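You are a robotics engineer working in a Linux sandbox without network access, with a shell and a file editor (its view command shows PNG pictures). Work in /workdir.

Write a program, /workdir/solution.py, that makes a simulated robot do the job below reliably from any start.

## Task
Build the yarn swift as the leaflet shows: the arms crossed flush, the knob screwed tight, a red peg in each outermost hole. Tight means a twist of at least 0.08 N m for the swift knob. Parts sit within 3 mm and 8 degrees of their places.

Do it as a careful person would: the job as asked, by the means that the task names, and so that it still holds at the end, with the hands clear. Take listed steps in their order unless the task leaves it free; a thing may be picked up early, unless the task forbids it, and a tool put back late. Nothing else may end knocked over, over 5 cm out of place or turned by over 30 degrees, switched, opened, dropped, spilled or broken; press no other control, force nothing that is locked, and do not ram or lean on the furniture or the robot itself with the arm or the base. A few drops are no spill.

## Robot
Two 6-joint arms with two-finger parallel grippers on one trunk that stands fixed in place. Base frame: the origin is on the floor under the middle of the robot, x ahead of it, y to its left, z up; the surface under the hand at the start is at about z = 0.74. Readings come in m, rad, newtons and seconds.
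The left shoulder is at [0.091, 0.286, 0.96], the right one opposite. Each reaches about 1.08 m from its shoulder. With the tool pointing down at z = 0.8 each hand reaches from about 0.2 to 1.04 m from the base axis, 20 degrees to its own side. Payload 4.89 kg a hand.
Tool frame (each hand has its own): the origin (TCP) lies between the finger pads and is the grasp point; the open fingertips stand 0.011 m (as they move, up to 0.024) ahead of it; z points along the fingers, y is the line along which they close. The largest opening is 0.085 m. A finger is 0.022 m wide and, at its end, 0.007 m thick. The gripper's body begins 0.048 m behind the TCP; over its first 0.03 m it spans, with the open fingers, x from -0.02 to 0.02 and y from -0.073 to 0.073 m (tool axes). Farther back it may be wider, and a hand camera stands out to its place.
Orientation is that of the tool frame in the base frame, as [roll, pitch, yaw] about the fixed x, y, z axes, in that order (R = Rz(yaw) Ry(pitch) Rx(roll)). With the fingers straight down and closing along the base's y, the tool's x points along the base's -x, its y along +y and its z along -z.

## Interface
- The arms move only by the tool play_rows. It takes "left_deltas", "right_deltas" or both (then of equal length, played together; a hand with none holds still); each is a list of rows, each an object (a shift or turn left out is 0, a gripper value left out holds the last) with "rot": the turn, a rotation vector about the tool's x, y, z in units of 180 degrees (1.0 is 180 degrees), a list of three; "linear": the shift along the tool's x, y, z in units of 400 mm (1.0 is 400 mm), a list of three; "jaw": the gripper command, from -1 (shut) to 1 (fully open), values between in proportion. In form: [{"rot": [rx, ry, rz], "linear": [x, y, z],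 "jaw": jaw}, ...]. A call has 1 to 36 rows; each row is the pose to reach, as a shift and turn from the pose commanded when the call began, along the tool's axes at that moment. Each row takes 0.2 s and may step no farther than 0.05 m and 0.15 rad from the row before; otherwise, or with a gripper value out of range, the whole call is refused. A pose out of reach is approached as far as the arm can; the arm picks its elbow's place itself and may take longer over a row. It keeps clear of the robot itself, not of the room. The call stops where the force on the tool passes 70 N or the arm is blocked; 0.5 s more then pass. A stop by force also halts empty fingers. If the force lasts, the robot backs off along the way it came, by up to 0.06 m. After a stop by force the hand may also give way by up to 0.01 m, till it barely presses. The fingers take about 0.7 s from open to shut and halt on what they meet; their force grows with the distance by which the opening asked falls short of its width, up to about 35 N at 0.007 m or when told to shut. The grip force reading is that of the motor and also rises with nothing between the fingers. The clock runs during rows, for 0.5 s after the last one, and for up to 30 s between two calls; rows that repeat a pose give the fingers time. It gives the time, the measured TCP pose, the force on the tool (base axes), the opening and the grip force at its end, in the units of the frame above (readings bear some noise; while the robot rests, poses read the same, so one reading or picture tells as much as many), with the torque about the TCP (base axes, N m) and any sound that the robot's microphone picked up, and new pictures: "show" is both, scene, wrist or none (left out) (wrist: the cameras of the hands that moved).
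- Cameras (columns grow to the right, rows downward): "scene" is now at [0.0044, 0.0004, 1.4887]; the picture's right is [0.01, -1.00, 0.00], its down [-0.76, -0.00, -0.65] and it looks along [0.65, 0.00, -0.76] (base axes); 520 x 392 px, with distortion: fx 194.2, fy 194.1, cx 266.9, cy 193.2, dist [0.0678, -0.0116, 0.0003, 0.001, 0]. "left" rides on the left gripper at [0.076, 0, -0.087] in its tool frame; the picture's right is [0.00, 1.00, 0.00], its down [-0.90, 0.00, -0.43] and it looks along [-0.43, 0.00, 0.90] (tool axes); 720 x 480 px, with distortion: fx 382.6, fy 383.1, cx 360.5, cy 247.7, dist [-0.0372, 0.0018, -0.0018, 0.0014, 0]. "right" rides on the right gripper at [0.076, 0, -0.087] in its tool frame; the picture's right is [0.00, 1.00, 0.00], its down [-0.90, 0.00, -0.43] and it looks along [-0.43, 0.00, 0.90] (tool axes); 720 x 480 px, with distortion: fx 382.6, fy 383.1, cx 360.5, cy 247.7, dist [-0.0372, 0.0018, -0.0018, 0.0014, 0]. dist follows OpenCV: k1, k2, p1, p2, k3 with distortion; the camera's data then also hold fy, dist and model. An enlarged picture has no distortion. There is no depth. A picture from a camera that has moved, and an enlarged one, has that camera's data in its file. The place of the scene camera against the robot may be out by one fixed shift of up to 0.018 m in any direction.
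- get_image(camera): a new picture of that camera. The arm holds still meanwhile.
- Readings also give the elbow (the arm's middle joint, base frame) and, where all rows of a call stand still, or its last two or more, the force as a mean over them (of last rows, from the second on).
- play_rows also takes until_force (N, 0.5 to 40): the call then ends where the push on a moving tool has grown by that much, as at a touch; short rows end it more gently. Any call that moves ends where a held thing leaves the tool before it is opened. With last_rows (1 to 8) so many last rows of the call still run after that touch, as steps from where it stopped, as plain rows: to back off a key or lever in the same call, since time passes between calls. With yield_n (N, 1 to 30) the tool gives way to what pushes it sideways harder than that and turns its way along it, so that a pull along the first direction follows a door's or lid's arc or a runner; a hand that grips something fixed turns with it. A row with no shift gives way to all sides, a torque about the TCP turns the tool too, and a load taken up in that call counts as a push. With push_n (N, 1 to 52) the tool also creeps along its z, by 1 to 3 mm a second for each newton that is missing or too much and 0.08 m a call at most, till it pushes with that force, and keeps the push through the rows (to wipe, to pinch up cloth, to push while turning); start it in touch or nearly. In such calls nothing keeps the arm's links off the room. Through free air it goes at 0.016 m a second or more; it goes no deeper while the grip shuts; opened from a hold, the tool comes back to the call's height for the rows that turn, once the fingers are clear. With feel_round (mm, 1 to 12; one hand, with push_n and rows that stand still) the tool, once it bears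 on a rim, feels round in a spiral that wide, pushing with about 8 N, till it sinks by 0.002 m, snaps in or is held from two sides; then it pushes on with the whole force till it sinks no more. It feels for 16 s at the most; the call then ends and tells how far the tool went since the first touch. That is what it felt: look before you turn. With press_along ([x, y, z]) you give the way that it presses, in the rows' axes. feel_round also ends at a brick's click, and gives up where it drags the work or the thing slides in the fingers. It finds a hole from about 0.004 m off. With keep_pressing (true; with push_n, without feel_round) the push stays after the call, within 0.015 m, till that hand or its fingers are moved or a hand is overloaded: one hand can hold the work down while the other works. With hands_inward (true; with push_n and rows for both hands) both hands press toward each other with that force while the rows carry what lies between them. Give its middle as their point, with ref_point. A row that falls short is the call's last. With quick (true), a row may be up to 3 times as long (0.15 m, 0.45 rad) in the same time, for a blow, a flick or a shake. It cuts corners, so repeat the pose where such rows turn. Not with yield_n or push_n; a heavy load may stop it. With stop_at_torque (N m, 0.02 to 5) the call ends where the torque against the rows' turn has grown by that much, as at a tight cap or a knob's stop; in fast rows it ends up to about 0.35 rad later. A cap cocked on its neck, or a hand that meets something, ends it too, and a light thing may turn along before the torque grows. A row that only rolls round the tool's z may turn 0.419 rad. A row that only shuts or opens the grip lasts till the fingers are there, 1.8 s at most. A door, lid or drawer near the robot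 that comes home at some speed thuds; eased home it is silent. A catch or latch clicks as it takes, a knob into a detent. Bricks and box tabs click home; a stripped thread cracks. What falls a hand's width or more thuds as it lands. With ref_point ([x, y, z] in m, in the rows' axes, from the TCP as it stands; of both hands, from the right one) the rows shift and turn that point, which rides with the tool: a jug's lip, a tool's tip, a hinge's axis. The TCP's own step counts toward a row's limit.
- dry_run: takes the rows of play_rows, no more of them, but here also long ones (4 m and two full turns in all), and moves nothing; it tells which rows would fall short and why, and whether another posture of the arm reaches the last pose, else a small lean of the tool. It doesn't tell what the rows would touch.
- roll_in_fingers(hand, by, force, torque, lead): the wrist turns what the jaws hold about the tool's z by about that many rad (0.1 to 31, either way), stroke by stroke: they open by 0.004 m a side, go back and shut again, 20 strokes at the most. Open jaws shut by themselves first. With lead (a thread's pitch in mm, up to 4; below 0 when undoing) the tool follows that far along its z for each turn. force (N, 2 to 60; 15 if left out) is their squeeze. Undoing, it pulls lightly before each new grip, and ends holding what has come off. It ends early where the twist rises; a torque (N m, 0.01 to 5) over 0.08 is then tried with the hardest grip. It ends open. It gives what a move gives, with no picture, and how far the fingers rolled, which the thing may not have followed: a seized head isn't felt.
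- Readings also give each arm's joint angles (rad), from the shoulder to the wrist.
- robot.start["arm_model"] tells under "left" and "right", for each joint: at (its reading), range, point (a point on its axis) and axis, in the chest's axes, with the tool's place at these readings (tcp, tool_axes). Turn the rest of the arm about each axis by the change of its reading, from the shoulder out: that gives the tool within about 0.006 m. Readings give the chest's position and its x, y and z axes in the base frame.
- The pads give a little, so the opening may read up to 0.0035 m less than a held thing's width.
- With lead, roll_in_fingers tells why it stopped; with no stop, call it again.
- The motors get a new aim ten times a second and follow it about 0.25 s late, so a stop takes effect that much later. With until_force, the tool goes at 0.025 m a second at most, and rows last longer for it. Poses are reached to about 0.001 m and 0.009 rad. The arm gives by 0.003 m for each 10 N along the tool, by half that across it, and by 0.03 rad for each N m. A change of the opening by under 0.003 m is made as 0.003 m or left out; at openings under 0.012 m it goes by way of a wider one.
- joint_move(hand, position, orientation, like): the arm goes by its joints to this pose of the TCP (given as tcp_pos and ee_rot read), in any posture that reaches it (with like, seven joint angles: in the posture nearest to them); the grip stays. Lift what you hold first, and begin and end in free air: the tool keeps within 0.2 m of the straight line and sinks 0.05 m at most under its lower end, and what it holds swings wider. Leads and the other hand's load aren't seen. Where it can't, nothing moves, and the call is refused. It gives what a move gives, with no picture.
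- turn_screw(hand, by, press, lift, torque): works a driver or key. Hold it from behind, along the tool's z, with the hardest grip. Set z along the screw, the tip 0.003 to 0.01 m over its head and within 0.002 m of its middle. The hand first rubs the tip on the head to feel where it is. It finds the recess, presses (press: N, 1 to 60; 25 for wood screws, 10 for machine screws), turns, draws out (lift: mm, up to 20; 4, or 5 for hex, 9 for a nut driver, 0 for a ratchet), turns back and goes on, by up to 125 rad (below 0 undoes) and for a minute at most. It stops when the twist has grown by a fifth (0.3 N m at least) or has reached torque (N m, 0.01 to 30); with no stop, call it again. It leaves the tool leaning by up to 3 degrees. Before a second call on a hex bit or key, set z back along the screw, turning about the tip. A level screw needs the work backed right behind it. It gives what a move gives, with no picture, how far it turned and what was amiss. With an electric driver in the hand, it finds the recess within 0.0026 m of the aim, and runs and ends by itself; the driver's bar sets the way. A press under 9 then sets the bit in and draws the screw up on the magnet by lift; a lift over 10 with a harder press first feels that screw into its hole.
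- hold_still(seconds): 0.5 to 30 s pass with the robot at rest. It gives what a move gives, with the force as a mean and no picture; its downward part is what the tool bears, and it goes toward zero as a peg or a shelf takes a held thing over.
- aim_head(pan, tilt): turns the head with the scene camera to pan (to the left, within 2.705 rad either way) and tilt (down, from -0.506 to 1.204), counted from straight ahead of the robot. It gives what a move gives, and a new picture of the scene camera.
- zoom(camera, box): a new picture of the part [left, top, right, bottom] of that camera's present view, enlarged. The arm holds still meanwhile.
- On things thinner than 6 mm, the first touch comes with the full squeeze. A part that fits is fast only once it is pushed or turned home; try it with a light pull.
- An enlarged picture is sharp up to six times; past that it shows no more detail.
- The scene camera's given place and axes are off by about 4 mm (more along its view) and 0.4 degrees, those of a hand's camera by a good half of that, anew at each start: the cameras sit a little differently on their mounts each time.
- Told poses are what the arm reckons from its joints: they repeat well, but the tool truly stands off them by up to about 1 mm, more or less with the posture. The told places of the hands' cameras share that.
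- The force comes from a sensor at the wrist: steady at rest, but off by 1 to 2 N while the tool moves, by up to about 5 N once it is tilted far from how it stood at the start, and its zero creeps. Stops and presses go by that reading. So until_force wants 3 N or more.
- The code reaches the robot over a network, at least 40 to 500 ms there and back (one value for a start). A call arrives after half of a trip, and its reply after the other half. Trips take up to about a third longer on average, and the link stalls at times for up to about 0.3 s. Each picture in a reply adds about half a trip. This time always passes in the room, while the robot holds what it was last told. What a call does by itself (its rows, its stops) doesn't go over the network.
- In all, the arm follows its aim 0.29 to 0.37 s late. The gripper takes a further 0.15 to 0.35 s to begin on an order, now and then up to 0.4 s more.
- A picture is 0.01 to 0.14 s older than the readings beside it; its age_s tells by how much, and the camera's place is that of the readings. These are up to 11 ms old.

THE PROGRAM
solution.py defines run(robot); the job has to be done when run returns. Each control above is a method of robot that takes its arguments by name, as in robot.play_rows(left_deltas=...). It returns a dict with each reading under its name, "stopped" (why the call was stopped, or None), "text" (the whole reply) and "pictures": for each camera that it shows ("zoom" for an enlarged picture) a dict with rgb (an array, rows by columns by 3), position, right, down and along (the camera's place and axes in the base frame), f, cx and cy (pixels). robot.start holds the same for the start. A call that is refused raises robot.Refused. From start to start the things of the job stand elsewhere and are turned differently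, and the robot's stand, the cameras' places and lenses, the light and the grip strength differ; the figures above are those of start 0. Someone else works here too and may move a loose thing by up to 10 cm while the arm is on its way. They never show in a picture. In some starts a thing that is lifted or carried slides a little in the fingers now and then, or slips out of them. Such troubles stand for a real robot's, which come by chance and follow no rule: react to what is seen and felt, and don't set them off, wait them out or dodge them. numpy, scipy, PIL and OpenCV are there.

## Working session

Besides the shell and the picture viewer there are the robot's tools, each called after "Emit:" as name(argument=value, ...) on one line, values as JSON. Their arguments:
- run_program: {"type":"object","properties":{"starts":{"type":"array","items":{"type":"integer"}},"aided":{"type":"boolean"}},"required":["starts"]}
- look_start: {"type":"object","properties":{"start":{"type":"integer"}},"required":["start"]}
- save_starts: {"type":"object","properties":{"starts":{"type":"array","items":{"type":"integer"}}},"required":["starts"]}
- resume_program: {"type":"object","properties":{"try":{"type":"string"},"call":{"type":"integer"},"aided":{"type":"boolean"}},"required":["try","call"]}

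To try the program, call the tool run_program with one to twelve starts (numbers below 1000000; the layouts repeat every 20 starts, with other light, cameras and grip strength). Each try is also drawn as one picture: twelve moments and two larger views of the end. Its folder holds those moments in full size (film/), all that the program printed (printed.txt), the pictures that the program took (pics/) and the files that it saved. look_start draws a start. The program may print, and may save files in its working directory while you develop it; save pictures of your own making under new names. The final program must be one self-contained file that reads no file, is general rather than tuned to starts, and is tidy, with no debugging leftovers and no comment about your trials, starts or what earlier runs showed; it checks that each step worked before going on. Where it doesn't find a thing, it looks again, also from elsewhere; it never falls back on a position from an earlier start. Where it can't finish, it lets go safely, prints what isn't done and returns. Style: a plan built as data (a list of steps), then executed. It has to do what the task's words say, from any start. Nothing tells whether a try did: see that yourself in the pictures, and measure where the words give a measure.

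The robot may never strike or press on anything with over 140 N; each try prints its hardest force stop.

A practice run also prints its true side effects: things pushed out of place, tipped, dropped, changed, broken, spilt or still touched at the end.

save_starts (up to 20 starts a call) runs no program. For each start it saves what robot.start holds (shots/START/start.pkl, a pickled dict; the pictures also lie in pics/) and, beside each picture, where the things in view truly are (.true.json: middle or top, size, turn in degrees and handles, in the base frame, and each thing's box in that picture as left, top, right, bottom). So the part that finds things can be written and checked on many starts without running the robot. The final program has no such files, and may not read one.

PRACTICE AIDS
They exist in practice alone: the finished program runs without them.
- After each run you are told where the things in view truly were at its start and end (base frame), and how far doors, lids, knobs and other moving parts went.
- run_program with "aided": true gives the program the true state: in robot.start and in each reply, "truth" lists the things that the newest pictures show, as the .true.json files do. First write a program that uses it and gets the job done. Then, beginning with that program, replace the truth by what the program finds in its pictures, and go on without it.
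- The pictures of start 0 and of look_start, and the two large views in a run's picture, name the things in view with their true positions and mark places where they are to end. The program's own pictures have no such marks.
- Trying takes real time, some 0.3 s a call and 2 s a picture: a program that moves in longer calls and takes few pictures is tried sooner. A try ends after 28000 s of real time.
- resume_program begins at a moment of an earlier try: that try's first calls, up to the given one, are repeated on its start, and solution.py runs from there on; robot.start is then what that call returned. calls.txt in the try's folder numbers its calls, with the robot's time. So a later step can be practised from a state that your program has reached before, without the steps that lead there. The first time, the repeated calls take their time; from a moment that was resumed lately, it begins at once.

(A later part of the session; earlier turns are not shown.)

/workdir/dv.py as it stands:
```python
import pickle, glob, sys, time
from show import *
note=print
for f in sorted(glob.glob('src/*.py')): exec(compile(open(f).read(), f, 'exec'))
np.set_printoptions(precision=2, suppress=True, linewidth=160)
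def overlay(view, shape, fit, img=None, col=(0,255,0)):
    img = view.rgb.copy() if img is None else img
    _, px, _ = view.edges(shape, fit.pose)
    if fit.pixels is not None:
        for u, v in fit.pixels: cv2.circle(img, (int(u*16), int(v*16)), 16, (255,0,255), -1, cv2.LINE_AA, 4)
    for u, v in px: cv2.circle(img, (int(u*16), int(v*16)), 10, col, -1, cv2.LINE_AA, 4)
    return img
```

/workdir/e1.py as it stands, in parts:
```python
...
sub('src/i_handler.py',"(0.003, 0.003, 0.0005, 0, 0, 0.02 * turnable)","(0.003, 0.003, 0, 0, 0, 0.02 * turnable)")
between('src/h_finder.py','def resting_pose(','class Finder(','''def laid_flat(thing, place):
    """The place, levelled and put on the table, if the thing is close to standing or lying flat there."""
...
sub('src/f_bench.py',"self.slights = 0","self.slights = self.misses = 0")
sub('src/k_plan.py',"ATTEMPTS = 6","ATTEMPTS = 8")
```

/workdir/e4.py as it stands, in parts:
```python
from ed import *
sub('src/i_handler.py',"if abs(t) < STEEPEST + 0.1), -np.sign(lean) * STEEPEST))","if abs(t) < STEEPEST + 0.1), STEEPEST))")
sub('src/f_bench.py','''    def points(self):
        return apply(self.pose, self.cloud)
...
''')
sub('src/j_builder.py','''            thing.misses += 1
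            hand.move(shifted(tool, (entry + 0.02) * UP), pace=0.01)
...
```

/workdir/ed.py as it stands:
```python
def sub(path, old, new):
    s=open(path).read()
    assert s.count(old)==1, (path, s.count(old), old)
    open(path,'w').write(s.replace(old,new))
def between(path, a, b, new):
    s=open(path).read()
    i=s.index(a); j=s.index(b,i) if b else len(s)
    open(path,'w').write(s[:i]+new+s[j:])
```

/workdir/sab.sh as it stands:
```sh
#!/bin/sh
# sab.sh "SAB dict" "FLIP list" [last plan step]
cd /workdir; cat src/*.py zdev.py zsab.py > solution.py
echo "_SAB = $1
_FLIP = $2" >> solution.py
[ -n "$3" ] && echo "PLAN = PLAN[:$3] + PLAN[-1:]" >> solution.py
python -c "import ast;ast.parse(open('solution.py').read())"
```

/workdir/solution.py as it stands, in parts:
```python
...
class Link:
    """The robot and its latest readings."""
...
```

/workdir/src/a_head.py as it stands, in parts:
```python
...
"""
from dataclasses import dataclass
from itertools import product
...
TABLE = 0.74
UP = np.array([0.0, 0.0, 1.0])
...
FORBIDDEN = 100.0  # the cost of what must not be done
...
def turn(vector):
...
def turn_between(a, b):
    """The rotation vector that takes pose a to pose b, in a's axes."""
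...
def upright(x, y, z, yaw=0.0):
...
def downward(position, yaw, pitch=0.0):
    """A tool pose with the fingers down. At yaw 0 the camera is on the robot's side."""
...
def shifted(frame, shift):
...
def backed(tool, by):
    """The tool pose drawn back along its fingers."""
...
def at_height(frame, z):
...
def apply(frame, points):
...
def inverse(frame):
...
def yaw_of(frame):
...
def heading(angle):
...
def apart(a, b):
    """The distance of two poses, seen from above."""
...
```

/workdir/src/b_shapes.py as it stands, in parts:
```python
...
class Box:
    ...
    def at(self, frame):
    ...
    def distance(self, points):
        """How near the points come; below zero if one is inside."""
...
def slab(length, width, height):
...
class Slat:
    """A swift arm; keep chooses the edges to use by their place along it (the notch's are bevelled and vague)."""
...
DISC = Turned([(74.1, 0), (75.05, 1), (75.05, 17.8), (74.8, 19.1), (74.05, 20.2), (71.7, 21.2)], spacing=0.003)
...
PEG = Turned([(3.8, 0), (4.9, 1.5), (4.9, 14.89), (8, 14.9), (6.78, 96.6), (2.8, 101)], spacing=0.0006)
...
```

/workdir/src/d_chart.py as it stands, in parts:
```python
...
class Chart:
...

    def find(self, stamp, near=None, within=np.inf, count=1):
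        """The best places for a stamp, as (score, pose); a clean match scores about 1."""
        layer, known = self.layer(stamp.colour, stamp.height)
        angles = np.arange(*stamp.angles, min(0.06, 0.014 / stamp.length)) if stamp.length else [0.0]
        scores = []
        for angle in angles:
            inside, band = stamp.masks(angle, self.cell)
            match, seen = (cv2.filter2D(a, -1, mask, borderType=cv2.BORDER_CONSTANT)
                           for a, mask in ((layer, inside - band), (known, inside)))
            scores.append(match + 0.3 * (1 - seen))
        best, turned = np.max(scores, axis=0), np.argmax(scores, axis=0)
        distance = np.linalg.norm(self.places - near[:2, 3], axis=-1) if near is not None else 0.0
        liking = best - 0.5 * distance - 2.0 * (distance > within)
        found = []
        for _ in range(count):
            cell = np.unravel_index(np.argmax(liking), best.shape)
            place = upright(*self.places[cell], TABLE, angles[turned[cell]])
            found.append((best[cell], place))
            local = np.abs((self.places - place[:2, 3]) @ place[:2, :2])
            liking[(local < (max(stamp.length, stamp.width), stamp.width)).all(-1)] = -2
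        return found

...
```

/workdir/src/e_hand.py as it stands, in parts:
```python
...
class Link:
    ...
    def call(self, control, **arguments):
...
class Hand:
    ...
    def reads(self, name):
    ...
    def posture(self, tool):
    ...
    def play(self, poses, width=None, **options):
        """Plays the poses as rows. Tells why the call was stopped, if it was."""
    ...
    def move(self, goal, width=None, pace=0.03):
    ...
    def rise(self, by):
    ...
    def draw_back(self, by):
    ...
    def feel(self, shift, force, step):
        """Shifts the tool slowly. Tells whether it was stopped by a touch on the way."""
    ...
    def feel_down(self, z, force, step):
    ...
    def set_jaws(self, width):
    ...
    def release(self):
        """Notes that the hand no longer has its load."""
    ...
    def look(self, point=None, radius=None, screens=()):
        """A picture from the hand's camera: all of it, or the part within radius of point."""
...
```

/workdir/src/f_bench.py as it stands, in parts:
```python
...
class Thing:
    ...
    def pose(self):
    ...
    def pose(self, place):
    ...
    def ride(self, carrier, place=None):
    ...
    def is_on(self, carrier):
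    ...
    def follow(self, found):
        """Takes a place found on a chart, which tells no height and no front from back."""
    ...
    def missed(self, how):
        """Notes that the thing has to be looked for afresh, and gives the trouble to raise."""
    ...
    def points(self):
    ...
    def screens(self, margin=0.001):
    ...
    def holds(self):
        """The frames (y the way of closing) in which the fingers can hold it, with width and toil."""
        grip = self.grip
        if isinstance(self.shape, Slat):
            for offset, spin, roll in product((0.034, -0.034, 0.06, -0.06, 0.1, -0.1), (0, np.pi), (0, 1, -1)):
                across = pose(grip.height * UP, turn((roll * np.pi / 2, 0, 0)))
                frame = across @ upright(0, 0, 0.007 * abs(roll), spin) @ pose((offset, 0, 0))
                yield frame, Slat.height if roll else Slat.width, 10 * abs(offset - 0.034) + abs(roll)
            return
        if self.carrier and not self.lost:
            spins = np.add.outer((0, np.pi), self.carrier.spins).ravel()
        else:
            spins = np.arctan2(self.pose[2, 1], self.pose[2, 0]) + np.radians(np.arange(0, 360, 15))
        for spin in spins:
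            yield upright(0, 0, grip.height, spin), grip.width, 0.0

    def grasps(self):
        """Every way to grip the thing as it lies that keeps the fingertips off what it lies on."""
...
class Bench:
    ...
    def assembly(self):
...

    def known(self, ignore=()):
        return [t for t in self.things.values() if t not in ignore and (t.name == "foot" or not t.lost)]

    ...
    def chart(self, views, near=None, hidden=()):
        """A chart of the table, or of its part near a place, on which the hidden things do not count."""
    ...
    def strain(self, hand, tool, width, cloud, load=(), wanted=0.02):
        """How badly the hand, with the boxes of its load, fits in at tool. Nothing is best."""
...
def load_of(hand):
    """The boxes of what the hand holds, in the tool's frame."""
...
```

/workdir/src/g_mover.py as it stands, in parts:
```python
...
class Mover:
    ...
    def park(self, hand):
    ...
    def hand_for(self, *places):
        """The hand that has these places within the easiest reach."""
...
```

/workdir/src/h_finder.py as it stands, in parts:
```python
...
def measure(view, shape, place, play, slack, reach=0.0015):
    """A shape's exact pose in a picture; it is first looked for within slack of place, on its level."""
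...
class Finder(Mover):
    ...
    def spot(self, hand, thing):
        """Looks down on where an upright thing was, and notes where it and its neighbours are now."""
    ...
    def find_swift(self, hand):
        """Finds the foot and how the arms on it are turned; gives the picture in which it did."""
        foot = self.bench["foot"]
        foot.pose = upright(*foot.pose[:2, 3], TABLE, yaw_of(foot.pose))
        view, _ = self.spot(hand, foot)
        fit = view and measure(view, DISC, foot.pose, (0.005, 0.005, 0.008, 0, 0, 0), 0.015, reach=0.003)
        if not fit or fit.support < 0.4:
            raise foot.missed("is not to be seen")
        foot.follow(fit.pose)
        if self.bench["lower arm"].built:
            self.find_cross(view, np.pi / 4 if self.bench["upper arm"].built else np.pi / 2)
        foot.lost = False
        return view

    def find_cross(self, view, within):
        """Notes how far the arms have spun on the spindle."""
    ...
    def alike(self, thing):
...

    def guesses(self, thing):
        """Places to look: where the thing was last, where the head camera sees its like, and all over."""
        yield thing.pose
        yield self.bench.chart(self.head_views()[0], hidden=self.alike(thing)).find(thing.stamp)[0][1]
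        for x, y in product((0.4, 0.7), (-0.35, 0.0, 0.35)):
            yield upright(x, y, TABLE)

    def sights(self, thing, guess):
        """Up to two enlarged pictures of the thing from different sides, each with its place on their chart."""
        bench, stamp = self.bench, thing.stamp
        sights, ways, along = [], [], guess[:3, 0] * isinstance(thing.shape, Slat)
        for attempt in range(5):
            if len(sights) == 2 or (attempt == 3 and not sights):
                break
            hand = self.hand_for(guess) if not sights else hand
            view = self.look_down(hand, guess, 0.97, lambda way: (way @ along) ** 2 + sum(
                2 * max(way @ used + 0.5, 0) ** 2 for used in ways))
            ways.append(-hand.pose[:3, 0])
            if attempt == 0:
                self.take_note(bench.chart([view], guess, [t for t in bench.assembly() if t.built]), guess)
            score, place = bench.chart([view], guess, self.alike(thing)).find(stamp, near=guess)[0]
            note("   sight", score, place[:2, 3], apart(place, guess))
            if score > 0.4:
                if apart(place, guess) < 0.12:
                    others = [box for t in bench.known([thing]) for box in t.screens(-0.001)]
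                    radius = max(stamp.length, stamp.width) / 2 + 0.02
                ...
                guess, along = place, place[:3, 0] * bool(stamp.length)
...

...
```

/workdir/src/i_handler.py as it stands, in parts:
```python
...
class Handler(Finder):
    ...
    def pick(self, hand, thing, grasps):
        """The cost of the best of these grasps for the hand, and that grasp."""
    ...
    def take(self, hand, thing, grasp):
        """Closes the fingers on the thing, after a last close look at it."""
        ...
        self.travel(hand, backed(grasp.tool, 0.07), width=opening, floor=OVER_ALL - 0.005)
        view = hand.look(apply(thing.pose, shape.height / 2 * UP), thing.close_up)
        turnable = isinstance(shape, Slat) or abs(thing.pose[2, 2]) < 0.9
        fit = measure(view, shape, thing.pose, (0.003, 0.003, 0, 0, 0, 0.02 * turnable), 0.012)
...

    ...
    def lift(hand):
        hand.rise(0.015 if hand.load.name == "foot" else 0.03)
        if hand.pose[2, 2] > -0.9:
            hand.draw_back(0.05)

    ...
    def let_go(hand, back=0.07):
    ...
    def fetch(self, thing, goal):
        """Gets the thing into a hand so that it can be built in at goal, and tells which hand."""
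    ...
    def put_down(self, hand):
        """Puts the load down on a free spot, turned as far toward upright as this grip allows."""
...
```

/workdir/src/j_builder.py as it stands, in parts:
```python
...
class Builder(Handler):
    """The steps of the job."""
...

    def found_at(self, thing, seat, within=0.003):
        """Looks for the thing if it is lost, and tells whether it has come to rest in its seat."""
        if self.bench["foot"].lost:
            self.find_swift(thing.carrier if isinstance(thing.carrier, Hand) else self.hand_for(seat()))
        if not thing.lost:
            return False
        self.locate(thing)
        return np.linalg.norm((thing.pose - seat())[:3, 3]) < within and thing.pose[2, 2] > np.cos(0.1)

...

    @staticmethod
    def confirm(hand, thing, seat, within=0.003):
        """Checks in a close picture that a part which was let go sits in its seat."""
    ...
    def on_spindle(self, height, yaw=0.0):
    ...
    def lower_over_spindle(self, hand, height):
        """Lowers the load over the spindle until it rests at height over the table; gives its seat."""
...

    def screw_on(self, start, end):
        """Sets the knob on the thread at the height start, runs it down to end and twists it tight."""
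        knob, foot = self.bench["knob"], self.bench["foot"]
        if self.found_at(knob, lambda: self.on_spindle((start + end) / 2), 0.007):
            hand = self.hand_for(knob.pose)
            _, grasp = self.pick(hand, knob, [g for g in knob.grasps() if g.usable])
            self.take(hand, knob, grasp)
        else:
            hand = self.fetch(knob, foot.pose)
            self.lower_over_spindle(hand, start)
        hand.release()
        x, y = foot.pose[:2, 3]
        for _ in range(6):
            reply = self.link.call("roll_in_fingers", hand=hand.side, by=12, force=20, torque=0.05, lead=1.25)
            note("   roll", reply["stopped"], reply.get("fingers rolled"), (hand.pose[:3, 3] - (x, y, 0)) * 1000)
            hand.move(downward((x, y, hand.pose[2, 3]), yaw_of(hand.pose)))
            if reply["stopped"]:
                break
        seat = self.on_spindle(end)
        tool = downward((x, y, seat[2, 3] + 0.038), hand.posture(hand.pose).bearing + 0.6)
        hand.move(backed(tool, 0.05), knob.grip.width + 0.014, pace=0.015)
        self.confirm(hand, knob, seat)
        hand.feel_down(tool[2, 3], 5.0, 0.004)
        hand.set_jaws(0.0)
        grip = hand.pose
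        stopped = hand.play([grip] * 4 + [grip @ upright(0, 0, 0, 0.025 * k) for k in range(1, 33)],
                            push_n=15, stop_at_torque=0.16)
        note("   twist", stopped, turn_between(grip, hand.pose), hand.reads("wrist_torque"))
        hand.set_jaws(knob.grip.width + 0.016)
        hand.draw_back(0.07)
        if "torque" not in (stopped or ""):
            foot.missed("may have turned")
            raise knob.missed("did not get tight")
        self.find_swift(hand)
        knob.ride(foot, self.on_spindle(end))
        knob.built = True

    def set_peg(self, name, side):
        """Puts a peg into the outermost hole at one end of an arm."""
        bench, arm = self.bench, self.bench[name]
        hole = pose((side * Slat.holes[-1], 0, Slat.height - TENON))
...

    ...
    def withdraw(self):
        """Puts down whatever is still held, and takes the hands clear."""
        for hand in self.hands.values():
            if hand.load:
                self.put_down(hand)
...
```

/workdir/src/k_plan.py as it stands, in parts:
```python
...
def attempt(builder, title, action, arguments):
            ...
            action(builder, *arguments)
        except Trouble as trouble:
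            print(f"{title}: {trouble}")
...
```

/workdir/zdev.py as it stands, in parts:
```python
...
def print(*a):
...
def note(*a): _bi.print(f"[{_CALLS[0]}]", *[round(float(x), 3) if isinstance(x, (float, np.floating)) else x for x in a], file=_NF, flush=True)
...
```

```bash
cd /workdir; python - <<'E'
from ed import *
J,I,F,K='src/j_builder.py','src/i_handler.py','src/f_bench.py','src/k_plan.py'
between(J,'''        if self.bench["foot"].lost:
            self.find_swift(thing.carrier''','''        if not thing.lost:''','''        if self.bench["foot"].lost or thing.lost:
            self.find_swift(thing.carrier if isinstance(thing.carrier, Hand) else self.hand_for(seat()))
''')
between(J,'''        """Puts down whatever is still held''','''        for hand in self.hands.values():
            self.park(hand)''','''        """Puts down whatever is still held, at the worst right where it is, and takes the hands clear."""
        for hand in self.hands.values():
            if hand.load:
                with suppress(Trouble):
                    self.put_down(hand)
            if hand.load:
                hand.feel_down(TABLE, 3.0, 0.004)
                self.let_go(hand)
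''')
sub('src/a_head.py',"from dataclasses","from contextlib import suppress\nfrom dataclasses")
sub(F,'''        for spin in spins:
            yield upright(0, 0, grip.height, spin), grip.width, 0.0
''','''        offsets = (0.0, -0.03, 0.035) if self.shape is PEG and self.strayed else (0.0,)
        for spin, offset in product(spins, offsets):
            yield upright(0, 0, grip.height + offset, spin), grip.width, 100 * abs(offset)
''')
sub(F,'''    def known(self, ignore=()):''','''    def arms(self):
        return [t for t in self.assembly() if isinstance(t.shape, Slat)]

    def roofed(self, points):
        """Whether any of the points is under an arm of the swift."""
        return any(slab(Slat.length, Slat.width, -0.07).at(shifted(arm.pose, -0.01 * UP)).distance(points) < 0.008
                   for arm in self.arms())

    def known(self, ignore=()):''')
between(I,'''    @staticmethod
    def lift(hand):''','''        if hand.pose[2, 2] > -0.9:''','''    def lift(self, hand):
        """Lifts the load; from under an arm of the swift it is first drawn out sideways."""
        bench, thing = self.bench, hand.load
        if bench.roofed(thing.points()):
            hand.rise(0.008)
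            cloud, load = bench.cloud([thing]), load_of(hand)
            shifts = [far * heading(way) for far, way in product((0.03, 0.06, 0.1, 0.16, 0.3), np.arange(0, 6.2, 0.52))]
            shift = min((s for s in shifts if not bench.roofed(thing.points() + s)), key=lambda s: np.linalg.norm(s) + sum(
                bench.strain(hand, shifted(hand.pose, share * s), hand.width, cloud, load, wanted=0.01)
                for share in np.linspace(0.125, 1, 8)))
            note("   draw out", shift)
            hand.feel(shift, 5.0, 0.005)
        hand.rise(0.015 if thing.name == "foot" else 0.03)
''')
sub(I,'''        view = hand.look(apply(thing.pose, shape.height / 2 * UP), thing.close_up)
        turnable''','''        roofs = [box for arm in self.bench.arms() if not arm.is_on(thing) for box in arm.screens(-0.001)]
        view = hand.look(apply(thing.pose, shape.height / 2 * UP), thing.close_up, roofs)
        turnable''')
between(J,'''    def screw_on(self, start, end):''','''    def set_peg(''','''    def screw_on(self, start, end):
        """Sets the knob on the thread at the height start, runs it down to end and twists it tight."""
        knob, foot = self.bench["knob"], self.bench["foot"]
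        if self.found_at(knob, lambda: self.on_spindle((start + end) / 2), 0.008, tilt=0.3):
            hand = self.hand_for(knob.pose)
            self.take_knob_off(hand)
        else:
            hand = self.fetch(knob, foot.pose)
        self.lower_over_spindle(hand, start)
        hand.release()
        self.roll_knob(hand, 12, lead=1.25, torque=0.05)
        seat = self.on_spindle(end)
        tool = downward(seat[:3, 3] + 0.038 * UP, hand.posture(hand.pose).bearing + 0.6)
        hand.move(backed(tool, 0.05), knob.grip.width + 0.014, pace=0.015)
        self.confirm(hand, knob, seat)
        hand.feel_down(tool[2, 3], 5.0, 0.004)
        hand.set_jaws(0.0)
        grip = hand.pose
        stopped = hand.play([grip] * 4 + [grip @ upright(0, 0, 0, 0.025 * k) for k in range(1, 33)],
                            push_n=15, stop_at_torque=0.16)
        note("   twist", stopped, turn_between(grip, hand.pose), hand.reads("wrist_torque"))
        hand.set_jaws(knob.grip.width + 0.016)
        hand.draw_back(0.07)
        if "torque" not in (stopped or ""):
            raise knob.missed("did not get tight")
        self.find_swift(hand)
        knob.ride(foot, self.on_spindle(end))
        knob.built = True

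    def roll_knob(self, hand, by, **options):
        """Rolls the knob in the fingers until that stops of itself; the hand keeps over the spindle."""
        for _ in range(6):
            reply = self.link.call("roll_in_fingers", hand=hand.side, by=by, force=20, **options)
            note("   roll", reply["stopped"], reply.get("fingers rolled"), (hand.pose[:3, 3] - self.on_spindle(0)[:3, 3]) * 1000, hand.width)
            hand.move(at_height(downward(self.on_spindle(0)[:3, 3], yaw_of(hand.pose)), hand.pose[2, 3]))
            if reply["stopped"]:
                break

    def take_knob_off(self, hand):
        """Unscrews a knob that has not gone down as it should, and lifts it off the spindle."""
        knob = self.bench["knob"]
        knob.pose = self.on_spindle(knob.pose[2, 3] - TABLE)
        cost, grasp = self.pick(hand, knob, [grasp for grasp in knob.grasps() if grasp.usable])
        if cost > FORBIDDEN:
            raise knob.missed("cannot be gripped on the spindle")
        self.take(hand, knob, grasp)
        self.roll_knob(hand, -12, lead=-1.25)
        if abs(hand.width - grasp.width) > 0.003 or hand.feel(0.03 * UP, 3.0, 0.002):
            self.let_go(hand)
            raise knob.missed("does not come off")
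        knob.usable = True

''')
sub(J,"def found_at(self, thing, seat, within=0.003):","def found_at(self, thing, seat, within=0.003, tilt=0.1):")
sub(J,"thing.pose[2, 2] > np.cos(0.1)","thing.pose[2, 2] > np.cos(tilt)")
sub(K,"        except Trouble as trouble:","        except (Trouble, ValueError) as trouble:")
E
cat >> zsab.py <<'E'
_lower0 = Builder.lower_over_spindle
def _lower(self, hand, height):
    seat = _lower0(self, hand, height)
    if hand.load.name == 'knob' and 'cock' in _FLIP:
        _FLIP.remove('cock'); print('   SABOTAGE cock')
        tip = seat
        hand.move(tip @ pose(rotation=turn((0.0, 0.16, 0))) @ inverse(tip) @ hand.pose)
    return seat
Builder.lower_over_spindle = _lower
_roll0 = Builder.roll_knob
def _roll(self, hand, by, **o):
    if 'short' in _FLIP and by > 0:
        _FLIP.remove('short'); print('   SABOTAGE short roll')
        return self.link.call("roll_in_fingers", hand=hand.side, by=12, force=20, **o)
    return _roll0(self, hand, by, **o)
Builder.roll_knob = _roll
E
sed -i 's/except (Trouble, ValueError) as trouble:/except (Trouble, ValueError) as trouble:/' src/k_plan.py
./sab.sh "{}" "['cock']" 9
```

```text
(no output)
```

Emit:
run_program(starts=[53], aided=true)

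```text
start 53: the program ran to its end; ended at 1135 s after 376 calls; force stops 0; side effects: none; picture: runs/025_start53/film.png
truly, at the start (base frame, m): 
truly, at the end (base frame, m): swift foot middle [0.552, 0.098, 0.797], turned 31.0 degrees; swift arm middle [0.552, 0.098, 0.822], turned -2.0 degrees; swift arm middle [0.552, 0.098, 0.822], turned 87.0 degrees; red swift peg middle [0.71, 0.375, 0.799], turned -110.0 degrees; red swift peg middle [0.692, 0.328, 0.799], turned -110.0 degrees; red swift peg middle [0.675, 0.281, 0.799], turned -110.0 degrees; red swift peg middle [0.657, 0.234, 0.799], turned -110.0 degrees; brass collar middle [0.552, 0.097, 0.836], turned 26.0 degrees; swift knob middle [0.552, 0.098, 0.86], turned -100.0 degrees
[169]    SABOTAGE cock
[174] screw the knob tight: the knob does not sit in its place
[248] screw the knob tight: the knob is nowhere to be seen
[322] screw the knob tight: the knob is nowhere to be seen
[337]    located knob 0.839 [0.552 0.099 0.85 ] [0. 0. 1.]
[347]    STOP roll_in_fingers it has come off its thread and is still held
[376] t 1134.8 cpu 42.1
```

```bash
cd /workdir; grep -E "roll|twist|confirm knob|located" runs/025*/notes.txt | cut -c1-220; ./sab.sh "{}" "['short']" 9
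```

```text
[171]    roll the twist at the wrist rose to the torque asked for 0.105 [  4.931  -2.881 149.   ] 0.049
[174]    confirm knob 0.957 [ 0.76  -2.257  7.944]
[337]    located knob 0.839 [0.552 0.099 0.85 ] [0. 0. 1.]
[347]    STOP roll_in_fingers it has come off its thread and is still held
[347]    roll it has come off its thread and is still held -2.618 [ -0.672  -0.328 152.9  ] 0.034
[356]    roll None 12.008 [  0.078  -0.09  145.7  ] 0.049
[358]    roll None 12.008 [ -0.122  -0.29  144.7  ] 0.049
[360]    roll None 12.008 [ -0.222  -0.69  144.1  ] 0.05
[362]    roll the twist at the wrist rose to the torque asked for 1.065 [ -0.722  -0.39  144.   ] 0.05
[366]    confirm knob 0.941 [-1.483  0.436  0.432]
[369]    twist stopped in row 15 (left hand): the torque grew by the amount asked; the commanded pose is now the measured one [ 0.004 -0.001  0.239] [-0.02  0.04 -0.05]
```

Emit:
run_program(starts=[54], aided=true)

```text
start 54: the program ran to its end; ended at 910 s after 273 calls; force stops 0; side effects: none; picture: runs/026_start54/film.png
truly, at the start (base frame, m): 
truly, at the end (base frame, m): swift foot middle [0.417, 0.082, 0.797], turned -92.0 degrees; white glide washer middle [0.417, 0.081, 0.812], turned 77.0 degrees; swift arm middle [0.418, 0.081, 0.822], turned -6.0 degrees; swift arm middle [0.418, 0.082, 0.822], turned 84.0 degrees; red swift peg middle [0.77, 0.344, 0.799], turned -111.0 degrees; red swift peg middle [0.752, 0.297, 0.799], turned -111.0 degrees; red swift peg middle [0.734, 0.25, 0.799], turned -111.0 degrees; red swift peg middle [0.716, 0.203, 0.799], turned -111.0 degrees; brass collar middle [0.418, 0.081, 0.836], turned -2.0 degrees; swift knob middle [0.417, 0.082, 0.86], turned 40.0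 degrees
[37] stand the foot where the arms have room: the foot has moved
[67]    STOP play_rows stopped in row 16 (right hand): the held thing left the tool; the commanded pose is now the measured one
[67]    SOUND heard: thud
[67] put the washer on the spindle: the washer slipped out of the fingers
[76]    located washer 0.578 [ 0.474 -0.025  0.74 ] [ 0. -0.  1.]
[162]    SLID collar 0.984 [0.158 0.194 3.574] [-0.001 -0.002  0.   ]
[189]    SABOTAGE short roll
[192] screw the knob tight: the knob does not sit in its place
[239]    located knob 0.935 [0.417 0.081 0.848] [ 0. -0.  1.]
[248]    STOP roll_in_fingers it has come off its thread and is still held
[273] t 909.4 cpu 30.682
```

```bash
cd /workdir; grep -E "roll|twist|confirm knob|located|knob" runs/026*/notes.txt | grep -v "in hand" | cut -c1-260
```

```text
[76]    located washer 0.578 [ 0.474 -0.025  0.74 ] [ 0. -0.  1.]
[173]    grasp knob right True 0.0 [ 0.  0. -1.] 0.0
[176]    close look knob 0.977 [0.299 1.022 0.   ]
[189]    SABOTAGE short roll
[192]    confirm knob 0.963 [ 1.688 -3.859  4.938]
[192] screw the knob tight: the knob does not sit in its place
[239]    located knob 0.935 [0.417 0.081 0.848] [ 0. -0.  1.]
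[241]    close look knob 0.953 [-0.459  0.458  0.   ]
[246]    roll None -12.008 [ -0.449   1.144 148.2  ] 0.049
[248]    STOP roll_in_fingers it has come off its thread and is still held
[248]    roll it has come off its thread and is still held -3.316 [ -1.149   1.544 153.2  ] 0.033
[256]    roll None 12.008 [ -1.415   0.046 147.2  ] 0.049
[258]    roll None 12.008 [ -1.515   0.146 144.8  ] 0.049
[260]    roll None 12.008 [ -3.515   1.446 143.6  ] 0.049
[262]    roll the twist at the wrist rose to the torque asked for 1.065 [ -0.815   0.546 142.6  ] 0.049
[265]    confirm knob 0.971 [-0.181  0.482  0.62 ]
[268]    twist stopped in row 19 (left hand): the torque grew by the amount asked; the commanded pose is now the measured one [-0.001 -0.001  0.312] [-0.04  0.01 -0.12]
[272] done: screw the knob tight
```

```bash
cd /workdir; for d in runs/02[3-6]*; do grep -B1 stop_at_torque $d/trace.txt | sed -E 's/.* F(\[[^]]*\]) T\[[^,]*,[^,]*, ([^]]*)\].*/\1 Tz=\2/' | tr '\n' ' '; grep twist $d/notes.txt | grep -v roll | sed -E 's/.*measured one//' | cut -c1-30; done; grep sight runs/025*/notes.txt | head -12 | tr '\n' ';' | sed 's/  */ /g'; python lg.py 025 -c 175,176,177,178,179,180,181,182,183,184,185,186,187,188
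```

```text
[-1.1, 0.1, 0.7] Tz=0.01 [0.2, 0.4, 0.8] Tz=-0.05  [-0.004 -0.002  0.747] [ 0.02
[2.5, 0.4, 0.4] Tz=0.03 [0.6, 0.2, 1.1] Tz=-0.17  [-0.004 -0.005  0.417] [ 0.  
[0.7, 2.8, 0.9] Tz=0.02 [1.5, 0.0, 1.0] Tz=-0.13  [ 0.007 -0.007  0.291] [ 0.05
[0.5, -2.7, -1.9] Tz=0.0 [0.1, -0.3, -0.5] Tz=0.01  [ 0.004 -0.003  0.29 ] [-0.04
[1.8, -1.8, 0.5] Tz=0.0 [1.1, -1.5, 1.6] Tz=0.0  [ 0.004 -0.004  0.276] [ 0.22
[2.1, -0.4, 0.8] Tz=0.01 [0.9, -0.4, 0.5] Tz=-0.13  [ 0.006 -0.004  0.257] [ 0.  
[1.8, -1.8, 1.6] Tz=0.06 [1.4, -0.1, 2.0] Tz=-0.1  [ 0.003 -0.003  0.346] [ 0.03
[-0.1, 0.1, -0.6] Tz=-0.02 [-0.5, -0.5, 0.2] Tz=-0.07  [-0.001 -0.001  0.55 ] [ 0.13
[-0.2, -0.2, 0.1] Tz=0.04 [-0.7, -0.1, 0.4] Tz=-0.03  [ 0.004 -0.008  0.384] [ 0.02
[0.2, 0.3, -0.9] Tz=0.05 [1.1, 0.9, 0.5] Tz=-0.16  [-0.001 -0.006  0.363] [-0.1 
[2.6, -1.7, 1.0] Tz=-0.02 [1.3, -1.4, 0.4] Tz=-0.05  [ 0.001 -0.003  0.044] [ 0.12
[-0.3, 0.0, 1.5] Tz=-0.02 [-0.5, 0.1, 2.2] Tz=-0.14  [ 0.003 -0.003  0.222] [-0.02
[2.3, -0.5, 0.3] Tz=0.0 [1.2, 0.8, 0.9] Tz=-0.15  [ 0.004 -0.006  0.268] [-0.08
[0.7, 1.0, 0.7] Tz=0.0 [0.2, 0.4, 1.4] Tz=-0.05  [ 0.004 -0.001  0.239] [-0.02
[0.4, 2.8, 0.2] Tz=0.02 [0.5, 1.0, 0.9] Tz=-0.12  [-0.001 -0.001  0.312] [-0.04
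[178] sight 0.549 [0.62 0.052] 0.084;[181] sight 0.712 [0.521 0.172] 0.156;[184] sight 0.703 [0.524 0.037] 0.135;[187] sight 0.616 [0.641 0.166] 0.174;[189] sight 0.637 [ 0.503 -0.023] 0.234;[197] sight 0.3 [0.659 0.098] 0.017;[199] sight 0.597 [0.485 0.167] 0.172;[202] sight 0.552 [0.539 0.044] 0.134;[205] sight 0.3 [ 0.239 -0.349] 0.162;[207] sight 0.3 [ 0.482 -0.211] 0.161;[210] sight 0.3 [ 0.482 -0.49 ] 0.162;[213] sight 0.3 [0.383 0.087] 0.089;
```

View /workdir/pics/a.png

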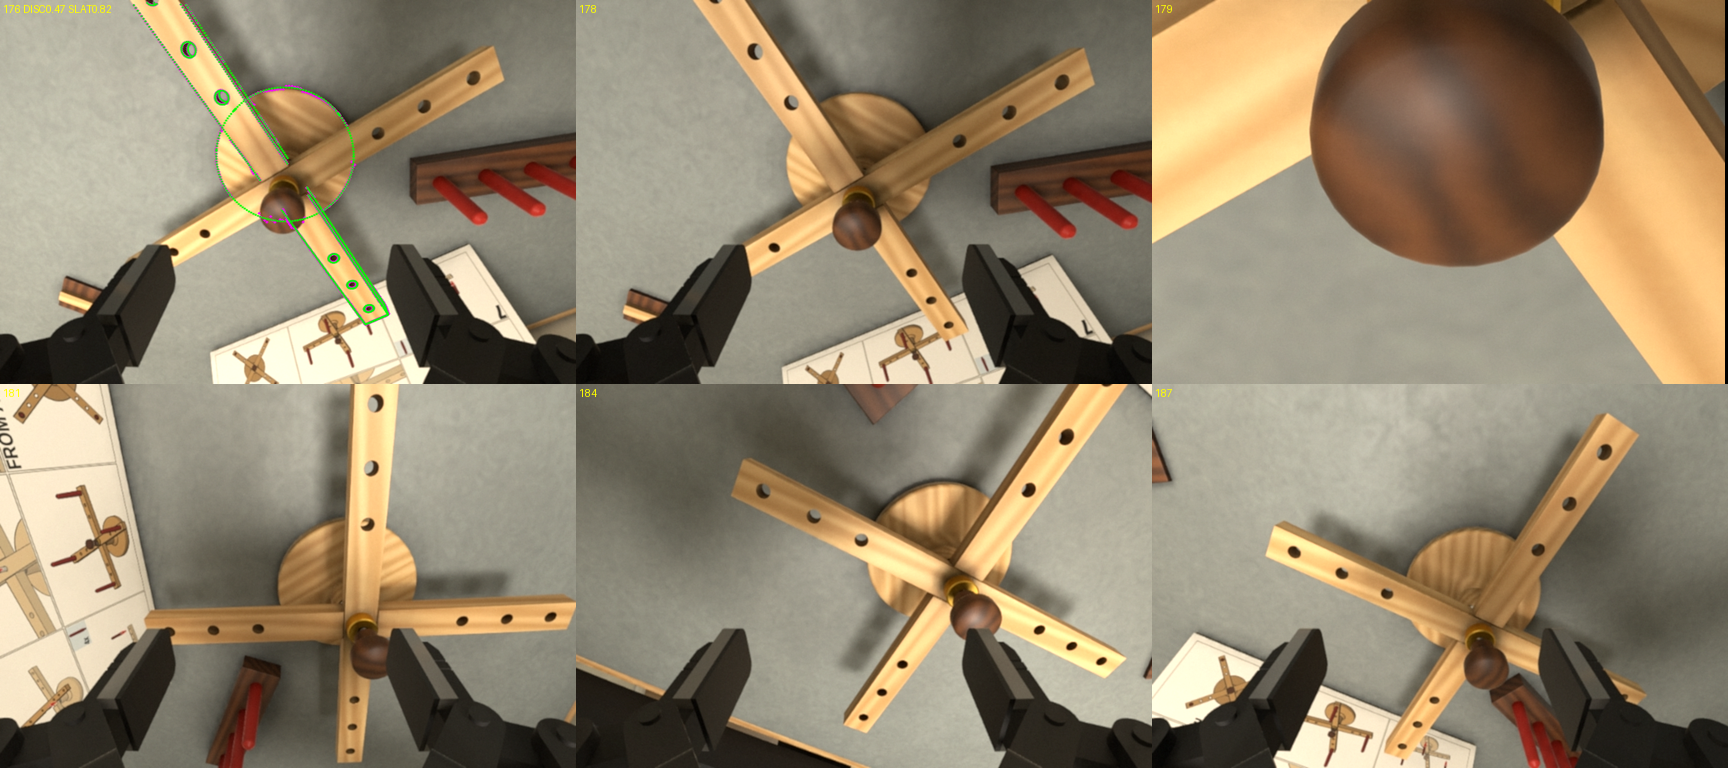

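```bash
cd /workdir; grep -nE "^(26[4-9]) " runs/026_start54/trace.txt | cut -c1-170; sed -n '264,270p' runs/026_start54/calls.txt | cut -c1-100
cat src/*.py > solution.py; cat >> solution.py <<'E'

def run(robot):
    link = Link(robot)
    class H(Hand):
        def __init__(s, link, side): s.link, s.side, s.load = link, side, None
    hand = H(link, 'left')
    def state(tag):
        r = link.call('get_image', camera='left')
        T = {t['name']: t for t in r['truth']}
        k, f = T['swift knob'], T['swift foot']
        key = [a for a in k if 'turn' in a or 'yaw' in a][0]
        print(tag, 'yaw %.3f' % yaw_of(hand.pose), 'Tz', hand.reads('wrist_torque')[2], 'Fz', hand.reads('force')[2], 'knob', k[key], 'foot', f[key], 'z', k['centre'][2])
    state('start')
    grip = hand.pose
    hand.play([grip] * 4 + [grip @ upright(0, 0, 0, 0.025 * k) for k in range(1, 33)], push_n=15, stop_at_torque=0.16)
    state('twisted')
    hand.set_jaws(0.05); state('open')
    hand.set_jaws(0.0); state('shut')
    for k in range(12):
        grip = hand.pose
        hand.play([grip] * 3 + [grip @ upright(0, 0, 0, 0.02)] * 3, push_n=20, keep_pressing=True)
        state(k)
E
```

```text
181:264 886.9 play l [0.4168, 0.0808, 0.9306] [3.142, 0.002, -3.024] F[0.8, 0.4, 0.0] T[-0.02, 0.1, -0.01] w0.0492 g0.2 [] 
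182:266 891.0 play l [0.4171, 0.0807, 0.8816] [3.142, 0.004, -3.024] F[0.7, 0.2, 0.1] T[0.02, 0.09, 0.02] w0.0492 g0.0 [('until_force', 5.0)] 
183:267 893.1 play l [0.417, 0.0815, 0.8815] [3.142, 0.004, -3.024] F[0.4, 2.8, 0.2] T[0.0, 0.07, 0.02] w0.034 g34.2 [] 
184:268 899.6 play l [0.4174, 0.0813, 0.8802] [3.14, 0.005, 2.947] F[0.5, 1.0, 0.9] T[-0.04, 0.01, -0.12] w0.0336 g33.5 [('push_n', 15), ('stop_at_torque', 0.16)] stopped
185:269 901.5 play l [0.4174, 0.0813, 0.8802] [3.14, 0.005, 2.957] F[0.4, 0.6, 0.1] T[-0.07, 0.05, 0.03] w0.0499 g0.2 [] 
264 886.9 s play_rows
265 887.2 s zoom
266 891.0 s play_rows
267 893.1 s play_rows
268 899.6 s play_rows
269 901.5 s play_rows
270 903.6 s play_rows
```

Emit:
resume_program(try="026_start54", call=267, aided=true)

```text
start 54: the program ran to its end; ended at 936 s after 31 calls; force stops 0; side effects: sw knob is still touched; picture: runs/027_start54/film.png
truly, at the start (base frame, m): 
truly, at the end (base frame, m): swift foot middle [0.418, 0.081, 0.797], turned -92.0 degrees; swift arm middle [0.418, 0.081, 0.822], turned -6.0 degrees; swift arm middle [0.418, 0.081, 0.822], turned 84.0 degrees; red swift peg middle [0.77, 0.344, 0.799], turned -111.0 degrees; red swift peg middle [0.752, 0.297, 0.799], turned -111.0 degrees; red swift peg middle [0.734, 0.25, 0.799], turned -111.0 degrees; red swift peg middle [0.716, 0.203, 0.799], turned -111.0 degrees; brass collar middle [0.418, 0.08, 0.836], turned -3.0 degrees; swift knob middle [0.418, 0.081, 0.86], turned 38.0 degrees; peg block middle [0.743, 0.274, 0.752], turned -111.0 degrees; washer rest middle [0.73, -0.197, 0.746], turned -68.0 degrees
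start yaw 0.118 Tz 0.02 Fz 0.2 knob 54.0 foot -92.0 z 0.86
twisted yaw -0.203 Tz -0.13 Fz 1.7 knob 39.0 foot -92.0 z 0.86
open yaw -0.194 Tz 0.02 Fz 0.3 knob 39.0 foot -92.0 z 0.86
shut yaw -0.194 Tz 0.02 Fz 0.6 knob 39.0 foot -92.0 z 0.86
0 yaw -0.217 Tz 0.02 Fz 20.0 knob 39.0 foot -92.0 z 0.86
1 yaw -0.234 Tz 0.06 Fz 18.4 knob 39.0 foot -92.0 z 0.86
2 yaw -0.255 Tz 0.02 Fz 20.5 knob 39.0 foot -92.0 z 0.86
3 yaw -0.274 Tz 0.05 Fz 20.2 knob 39.0 foot -92.0 z 0.86
4 yaw -0.292 Tz 0.08 Fz 20.3 knob 38.0 foot -92.0 z 0.86
5 yaw -0.313 Tz 0.13 Fz 19.4 knob 38.0 foot -92.0 z 0.86
6 yaw -0.325 Tz 0.27 Fz 19.1 knob 38.0 foot -92.0 z 0.86
7 yaw -0.346 Tz 0.26 Fz 19.7 knob 38.0 foot -92.0 z 0.86
8 yaw -0.368 Tz 0.34 Fz 18.7 knob 38.0 foot -92.0 z 0.86
9 yaw -0.386 Tz 0.33 Fz 20.1 knob 38.0 foot -92.0 z 0.86
10 yaw -0.405 Tz 0.4 Fz 19.8 knob 38.0 foot -92.0 z 0.86
11 yaw -0.426 Tz 0.26 Fz 19.5 knob 38.0 foot -92.0 z 0.86
```

```bash
cd /workdir; python - <<'E'
s=open('solution.py').read()
i=s.index("    state('start')")
s=s[:i]+'''    state('start')
    for k in range(30):
        hand.play([hand.pose @ upright(0, 0, 0, 0.02)] * 4, push_n=20, keep_pressing=True)
        state(k)
        if hand.reads('wrist_torque')[2] > .22: break
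    hand.set_jaws(0.05); state('open')
    hand.set_jaws(0.0); state('shut')
    for k in range(14):
        hand.play([hand.pose @ upright(0, 0, 0, -0.02)] * 4, push_n=20, keep_pressing=True)
        state(k)
'''
s=s.replace("print(tag, 'yaw %.3f' % yaw_of(hand.pose), 'Tz', hand.reads('wrist_torque')[2], 'Fz', hand.reads('force')[2], 'knob', k[key], 'foot', f[key], 'z', k['centre'][2])","print(tag, '%.3f' % yaw_of(hand.pose), hand.reads('wrist_torque')[2], int(hand.reads('force')[2]), int(k[key]), int(f[key]), end=' | ')")
open('solution.py','w').write(s)
E
```

```text
(no output)
```

Emit:
resume_program(try="026_start54", call=267, aided=true)

```text
start 54: the program ran to its end; ended at 980 s after 81 calls; force stops 0; side effects: sw knob is still touched; picture: runs/028_start54/film.png
truly, at the start (base frame, m): 
truly, at the end (base frame, m): swift foot middle [0.418, 0.08, 0.797], turned -92.0 degrees; swift arm middle [0.419, 0.08, 0.822], turned -6.0 degrees; swift arm middle [0.419, 0.08, 0.822], turned 84.0 degrees; red swift peg middle [0.77, 0.344, 0.799], turned -111.0 degrees; red swift peg middle [0.752, 0.297, 0.799], turned -111.0 degrees; red swift peg middle [0.734, 0.25, 0.799], turned -111.0 degrees; red swift peg middle [0.716, 0.203, 0.799], turned -111.0 degrees; brass collar middle [0.419, 0.079, 0.836], turned -2.0 degrees; swift knob middle [0.418, 0.08, 0.86], turned 51.0 degrees; peg block middle [0.743, 0.274, 0.752], turned -111.0 degrees; washer rest middle [0.73, -0.197, 0.746], turned -68.0 degrees
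start 0.118 0.02 0 54 -92 | 0 0.102 0.02 17 54 -92 | 1 0.077 0.09 18 53 -92 | 2 0.060 0.05 21 52 -92 | 3 0.040 0.06 21 52 -92 | 4 0.021 0.02 20 51 -92 | 5 0.004 0.03 19 51 -92 | 6 -0.023 0.04 19 51 -92 | 7 -0.040 0.04 19 51 -92 | 8 -0.060 0.05 20 50 -92 | 9 -0.082 0.06 20 50 -92 | 10 -0.098 0.05 19 49 -92 | 11 -0.121 0.07 20 48 -92 | 12 -0.139 0.05 20 47 -92 | 13 -0.162 0.12 20 46 -92 | 14 -0.182 0.05 20 45 -92 | 15 -0.198 0.14 20 45 -92 | 16 -0.218 0.13 20 44 -92 | 17 -0.239 0.11 20 43 -92 | 18 -0.262 0.07 20 42 -92 | 19 -0.276 0.12 20 41 -92 | 20 -0.301 0.11 20 40 -92 | 21 -0.318 0.12 20 39 -92 | 22 -0.339 0.19 20 38 -92 | 23 -0.358 0.28 19 38 -92 | open -0.365 0.03 0 38 -92 | shut -0.365 0.02 0 38 -92 | 0 -0.348 0.03 19 38 -92 | 1 -0.332 -0.06 20 38 -92 | 2 -0.308 -0.08 19 39 -92 | 3 -0.290 -0.05 20 40 -92 | 4 -0.273 -0.12 19 40 -92 | 5 -0.248 -0.07 20 42 -92 | 6 -0.229 -0.1 19 43 -92 | 7 -0.208 -0.11 19 44 -92 | 8 -0.187 -0.12 19 45 -92 | 9 -0.166 -0.13 19 46 -92 | 10 -0.151 -0.1 19 47 -92 | 11 -0.126 -0.09 19 48 -92 | 12 -0.107 -0.11 19 50 -92 | 13 -0.086 -0.06 19 51 -92 |
```

```bash
cd /workdir
python - <<'E'
from ed import *
J,H,D='src/j_builder.py','src/h_finder.py','src/d_chart.py'
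between(J,'''        hand.set_jaws(0.0)
        grip = hand.pose''','''        self.find_swift(hand)
        knob.ride''','''        hand.set_jaws(0.0)
        tight = self.twist(hand, 0.22)
        hand.set_jaws(knob.grip.width + 0.016)
        hand.draw_back(0.07)
        if not tight:
            raise knob.missed("did not get tight")
''')
sub(J,'''    def roll_knob(self''','''    @staticmethod
    def twist(hand, torque):
        """Turns the hand step by step, pressing the foot onto the table, and tells whether torque was reached."""
        at_rest = hand.reads("wrist_torque")[2]
        for _ in range(60):
            hand.play([hand.pose @ upright(0, 0, 0, 0.02)] * 4, push_n=20, keep_pressing=True)
            note("   twist", at_rest, hand.reads("wrist_torque")[2])
            if hand.reads("wrist_torque")[2] - at_rest > torque:
                return True
        return False

    def roll_knob(self''')
sub(D,'''    def find(self, stamp, near=None, within=np.inf, count=1):
        """The best places for a stamp, as (score, pose); a clean match scores about 1."""
        layer, known = self.layer(stamp.colour, stamp.height)''','''    def find(self, stamp, near=None, within=np.inf, count=1, level=0.0):
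        """The best places for a stamp at a level over the table, as (score, pose); a clean match scores about 1."""
        layer, known = self.layer(stamp.colour, stamp.height + level)''')
sub(D,"place = upright(*self.places[cell], TABLE, angles[turned[cell]])","place = upright(*self.places[cell], TABLE + level, angles[turned[cell]])")
sub(H,'''            score, place = bench.chart([view], guess, self.alike(thing)).find(stamp, near=guess)[0]
''','''            chart = bench.chart([view], guess, self.alike(thing))
            score, place = chart.find(stamp, near=guess)[0]
            high_score, high = chart.find(stamp, near=guess, level=0.09)[0]
            if high_score > score and min(apart(high, p) for p in self.swift_tops()) < 0.03:
                score, place = high_score, high
''')
sub(H,'''    def guesses(self, thing):''','''    def swift_tops(self):
        """Places on the swift where a part could have come to rest."""
        along = [arm.pose @ pose((x, 0, 0)) for arm in self.bench.arms() for x in np.arange(-0.18, 0.19, 0.02)]
        return along + [self.bench["foot"].pose]

    def guesses(self, thing):''')
sub(H,'''        view, _ = self.spot(hand, foot)
        fit = view and measure(view, DISC, foot.pose, (0.005, 0.005, 0.008, 0, 0, 0), 0.015, reach=0.003)
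        if not fit or fit.support < 0.4:
            raise foot.missed("is not to be seen")
        foot.follow(fit.pose)
        if self.bench["lower arm"].built:
            self.find_cross(view, np.pi / 4 if self.bench["upper arm"].built else np.pi / 2)
''','''        view, _ = self.spot(hand, foot)
        fit = view and measure(view, DISC, foot.pose, (0.005, 0.005, 0.008, 0, 0, 0), 0.015, reach=0.003)
        if not fit or fit.support < 0.4 - 0.06 * len(arms):
            raise foot.missed("is not to be seen")
        note("   disc", fit.support, len(arms))
        foot.follow(fit.pose)
        if arms:
            self.find_cross(view, np.pi / 2 / len(arms))
''')
sub(H,'''        foot = self.bench["foot"]
        foot.pose = upright(*foot.pose[:2, 3], TABLE, yaw_of(foot.pose))''','''        foot, arms = self.bench["foot"], self.bench.arms()
        foot.pose = upright(*foot.pose[:2, 3], TABLE, yaw_of(foot.pose))''')
E
cat > t25.py <<'E'
from lg import *
import pickle
for d in sorted(glob.glob('runs/02[3-6]*')):
    L=pickle.load(open(d+'/log.pkl','rb'))
    print(d[5:],[ (round(float(r['fits'][0]['support']),2),round(float(r['fits'][1]['support']),2)) for r in L if len(r['fits'])==2 and r['fits'][0]['name']=='DISC' and r['fits'][1]['name']=='SLAT'])
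E
python t25.py
```

```text
023_start40 [(0.59, 0.73)]
023_start42 [(0.68, 0.88)]
023_start43 [(0.65, 0.8)]
023_start44 [(0.64, 0.89)]
023_start47 []
023_start48 [(0.68, 0.85)]
024_start37 [(0.69, 0.9)]
024_start38 [(0.64, 0.87)]
024_start47 [(0.7, 0.76)]
024_start50 [(0.58, 0.77)]
024_start51 [(0.65, 0.95)]
024_start55 [(0.62, 0.9)]
024_start56 [(0.68, 0.9)]
024_start59 [(0.65, 0.86)]
025_start53 [(0.47, 0.82), (0.47, 0.48), (0.66, 0.74), (0.65, 0.75)]
026_start54 [(0.61, 0.83), (0.64, 0.74)]
```

```bash
cd /workdir; ./sab.sh "{n:((0.3,1),(0,0.1),(0,0.1)) for n in ['washer','collar','knob','first peg','second peg']}" "[]"
```

```text
(no output)
```

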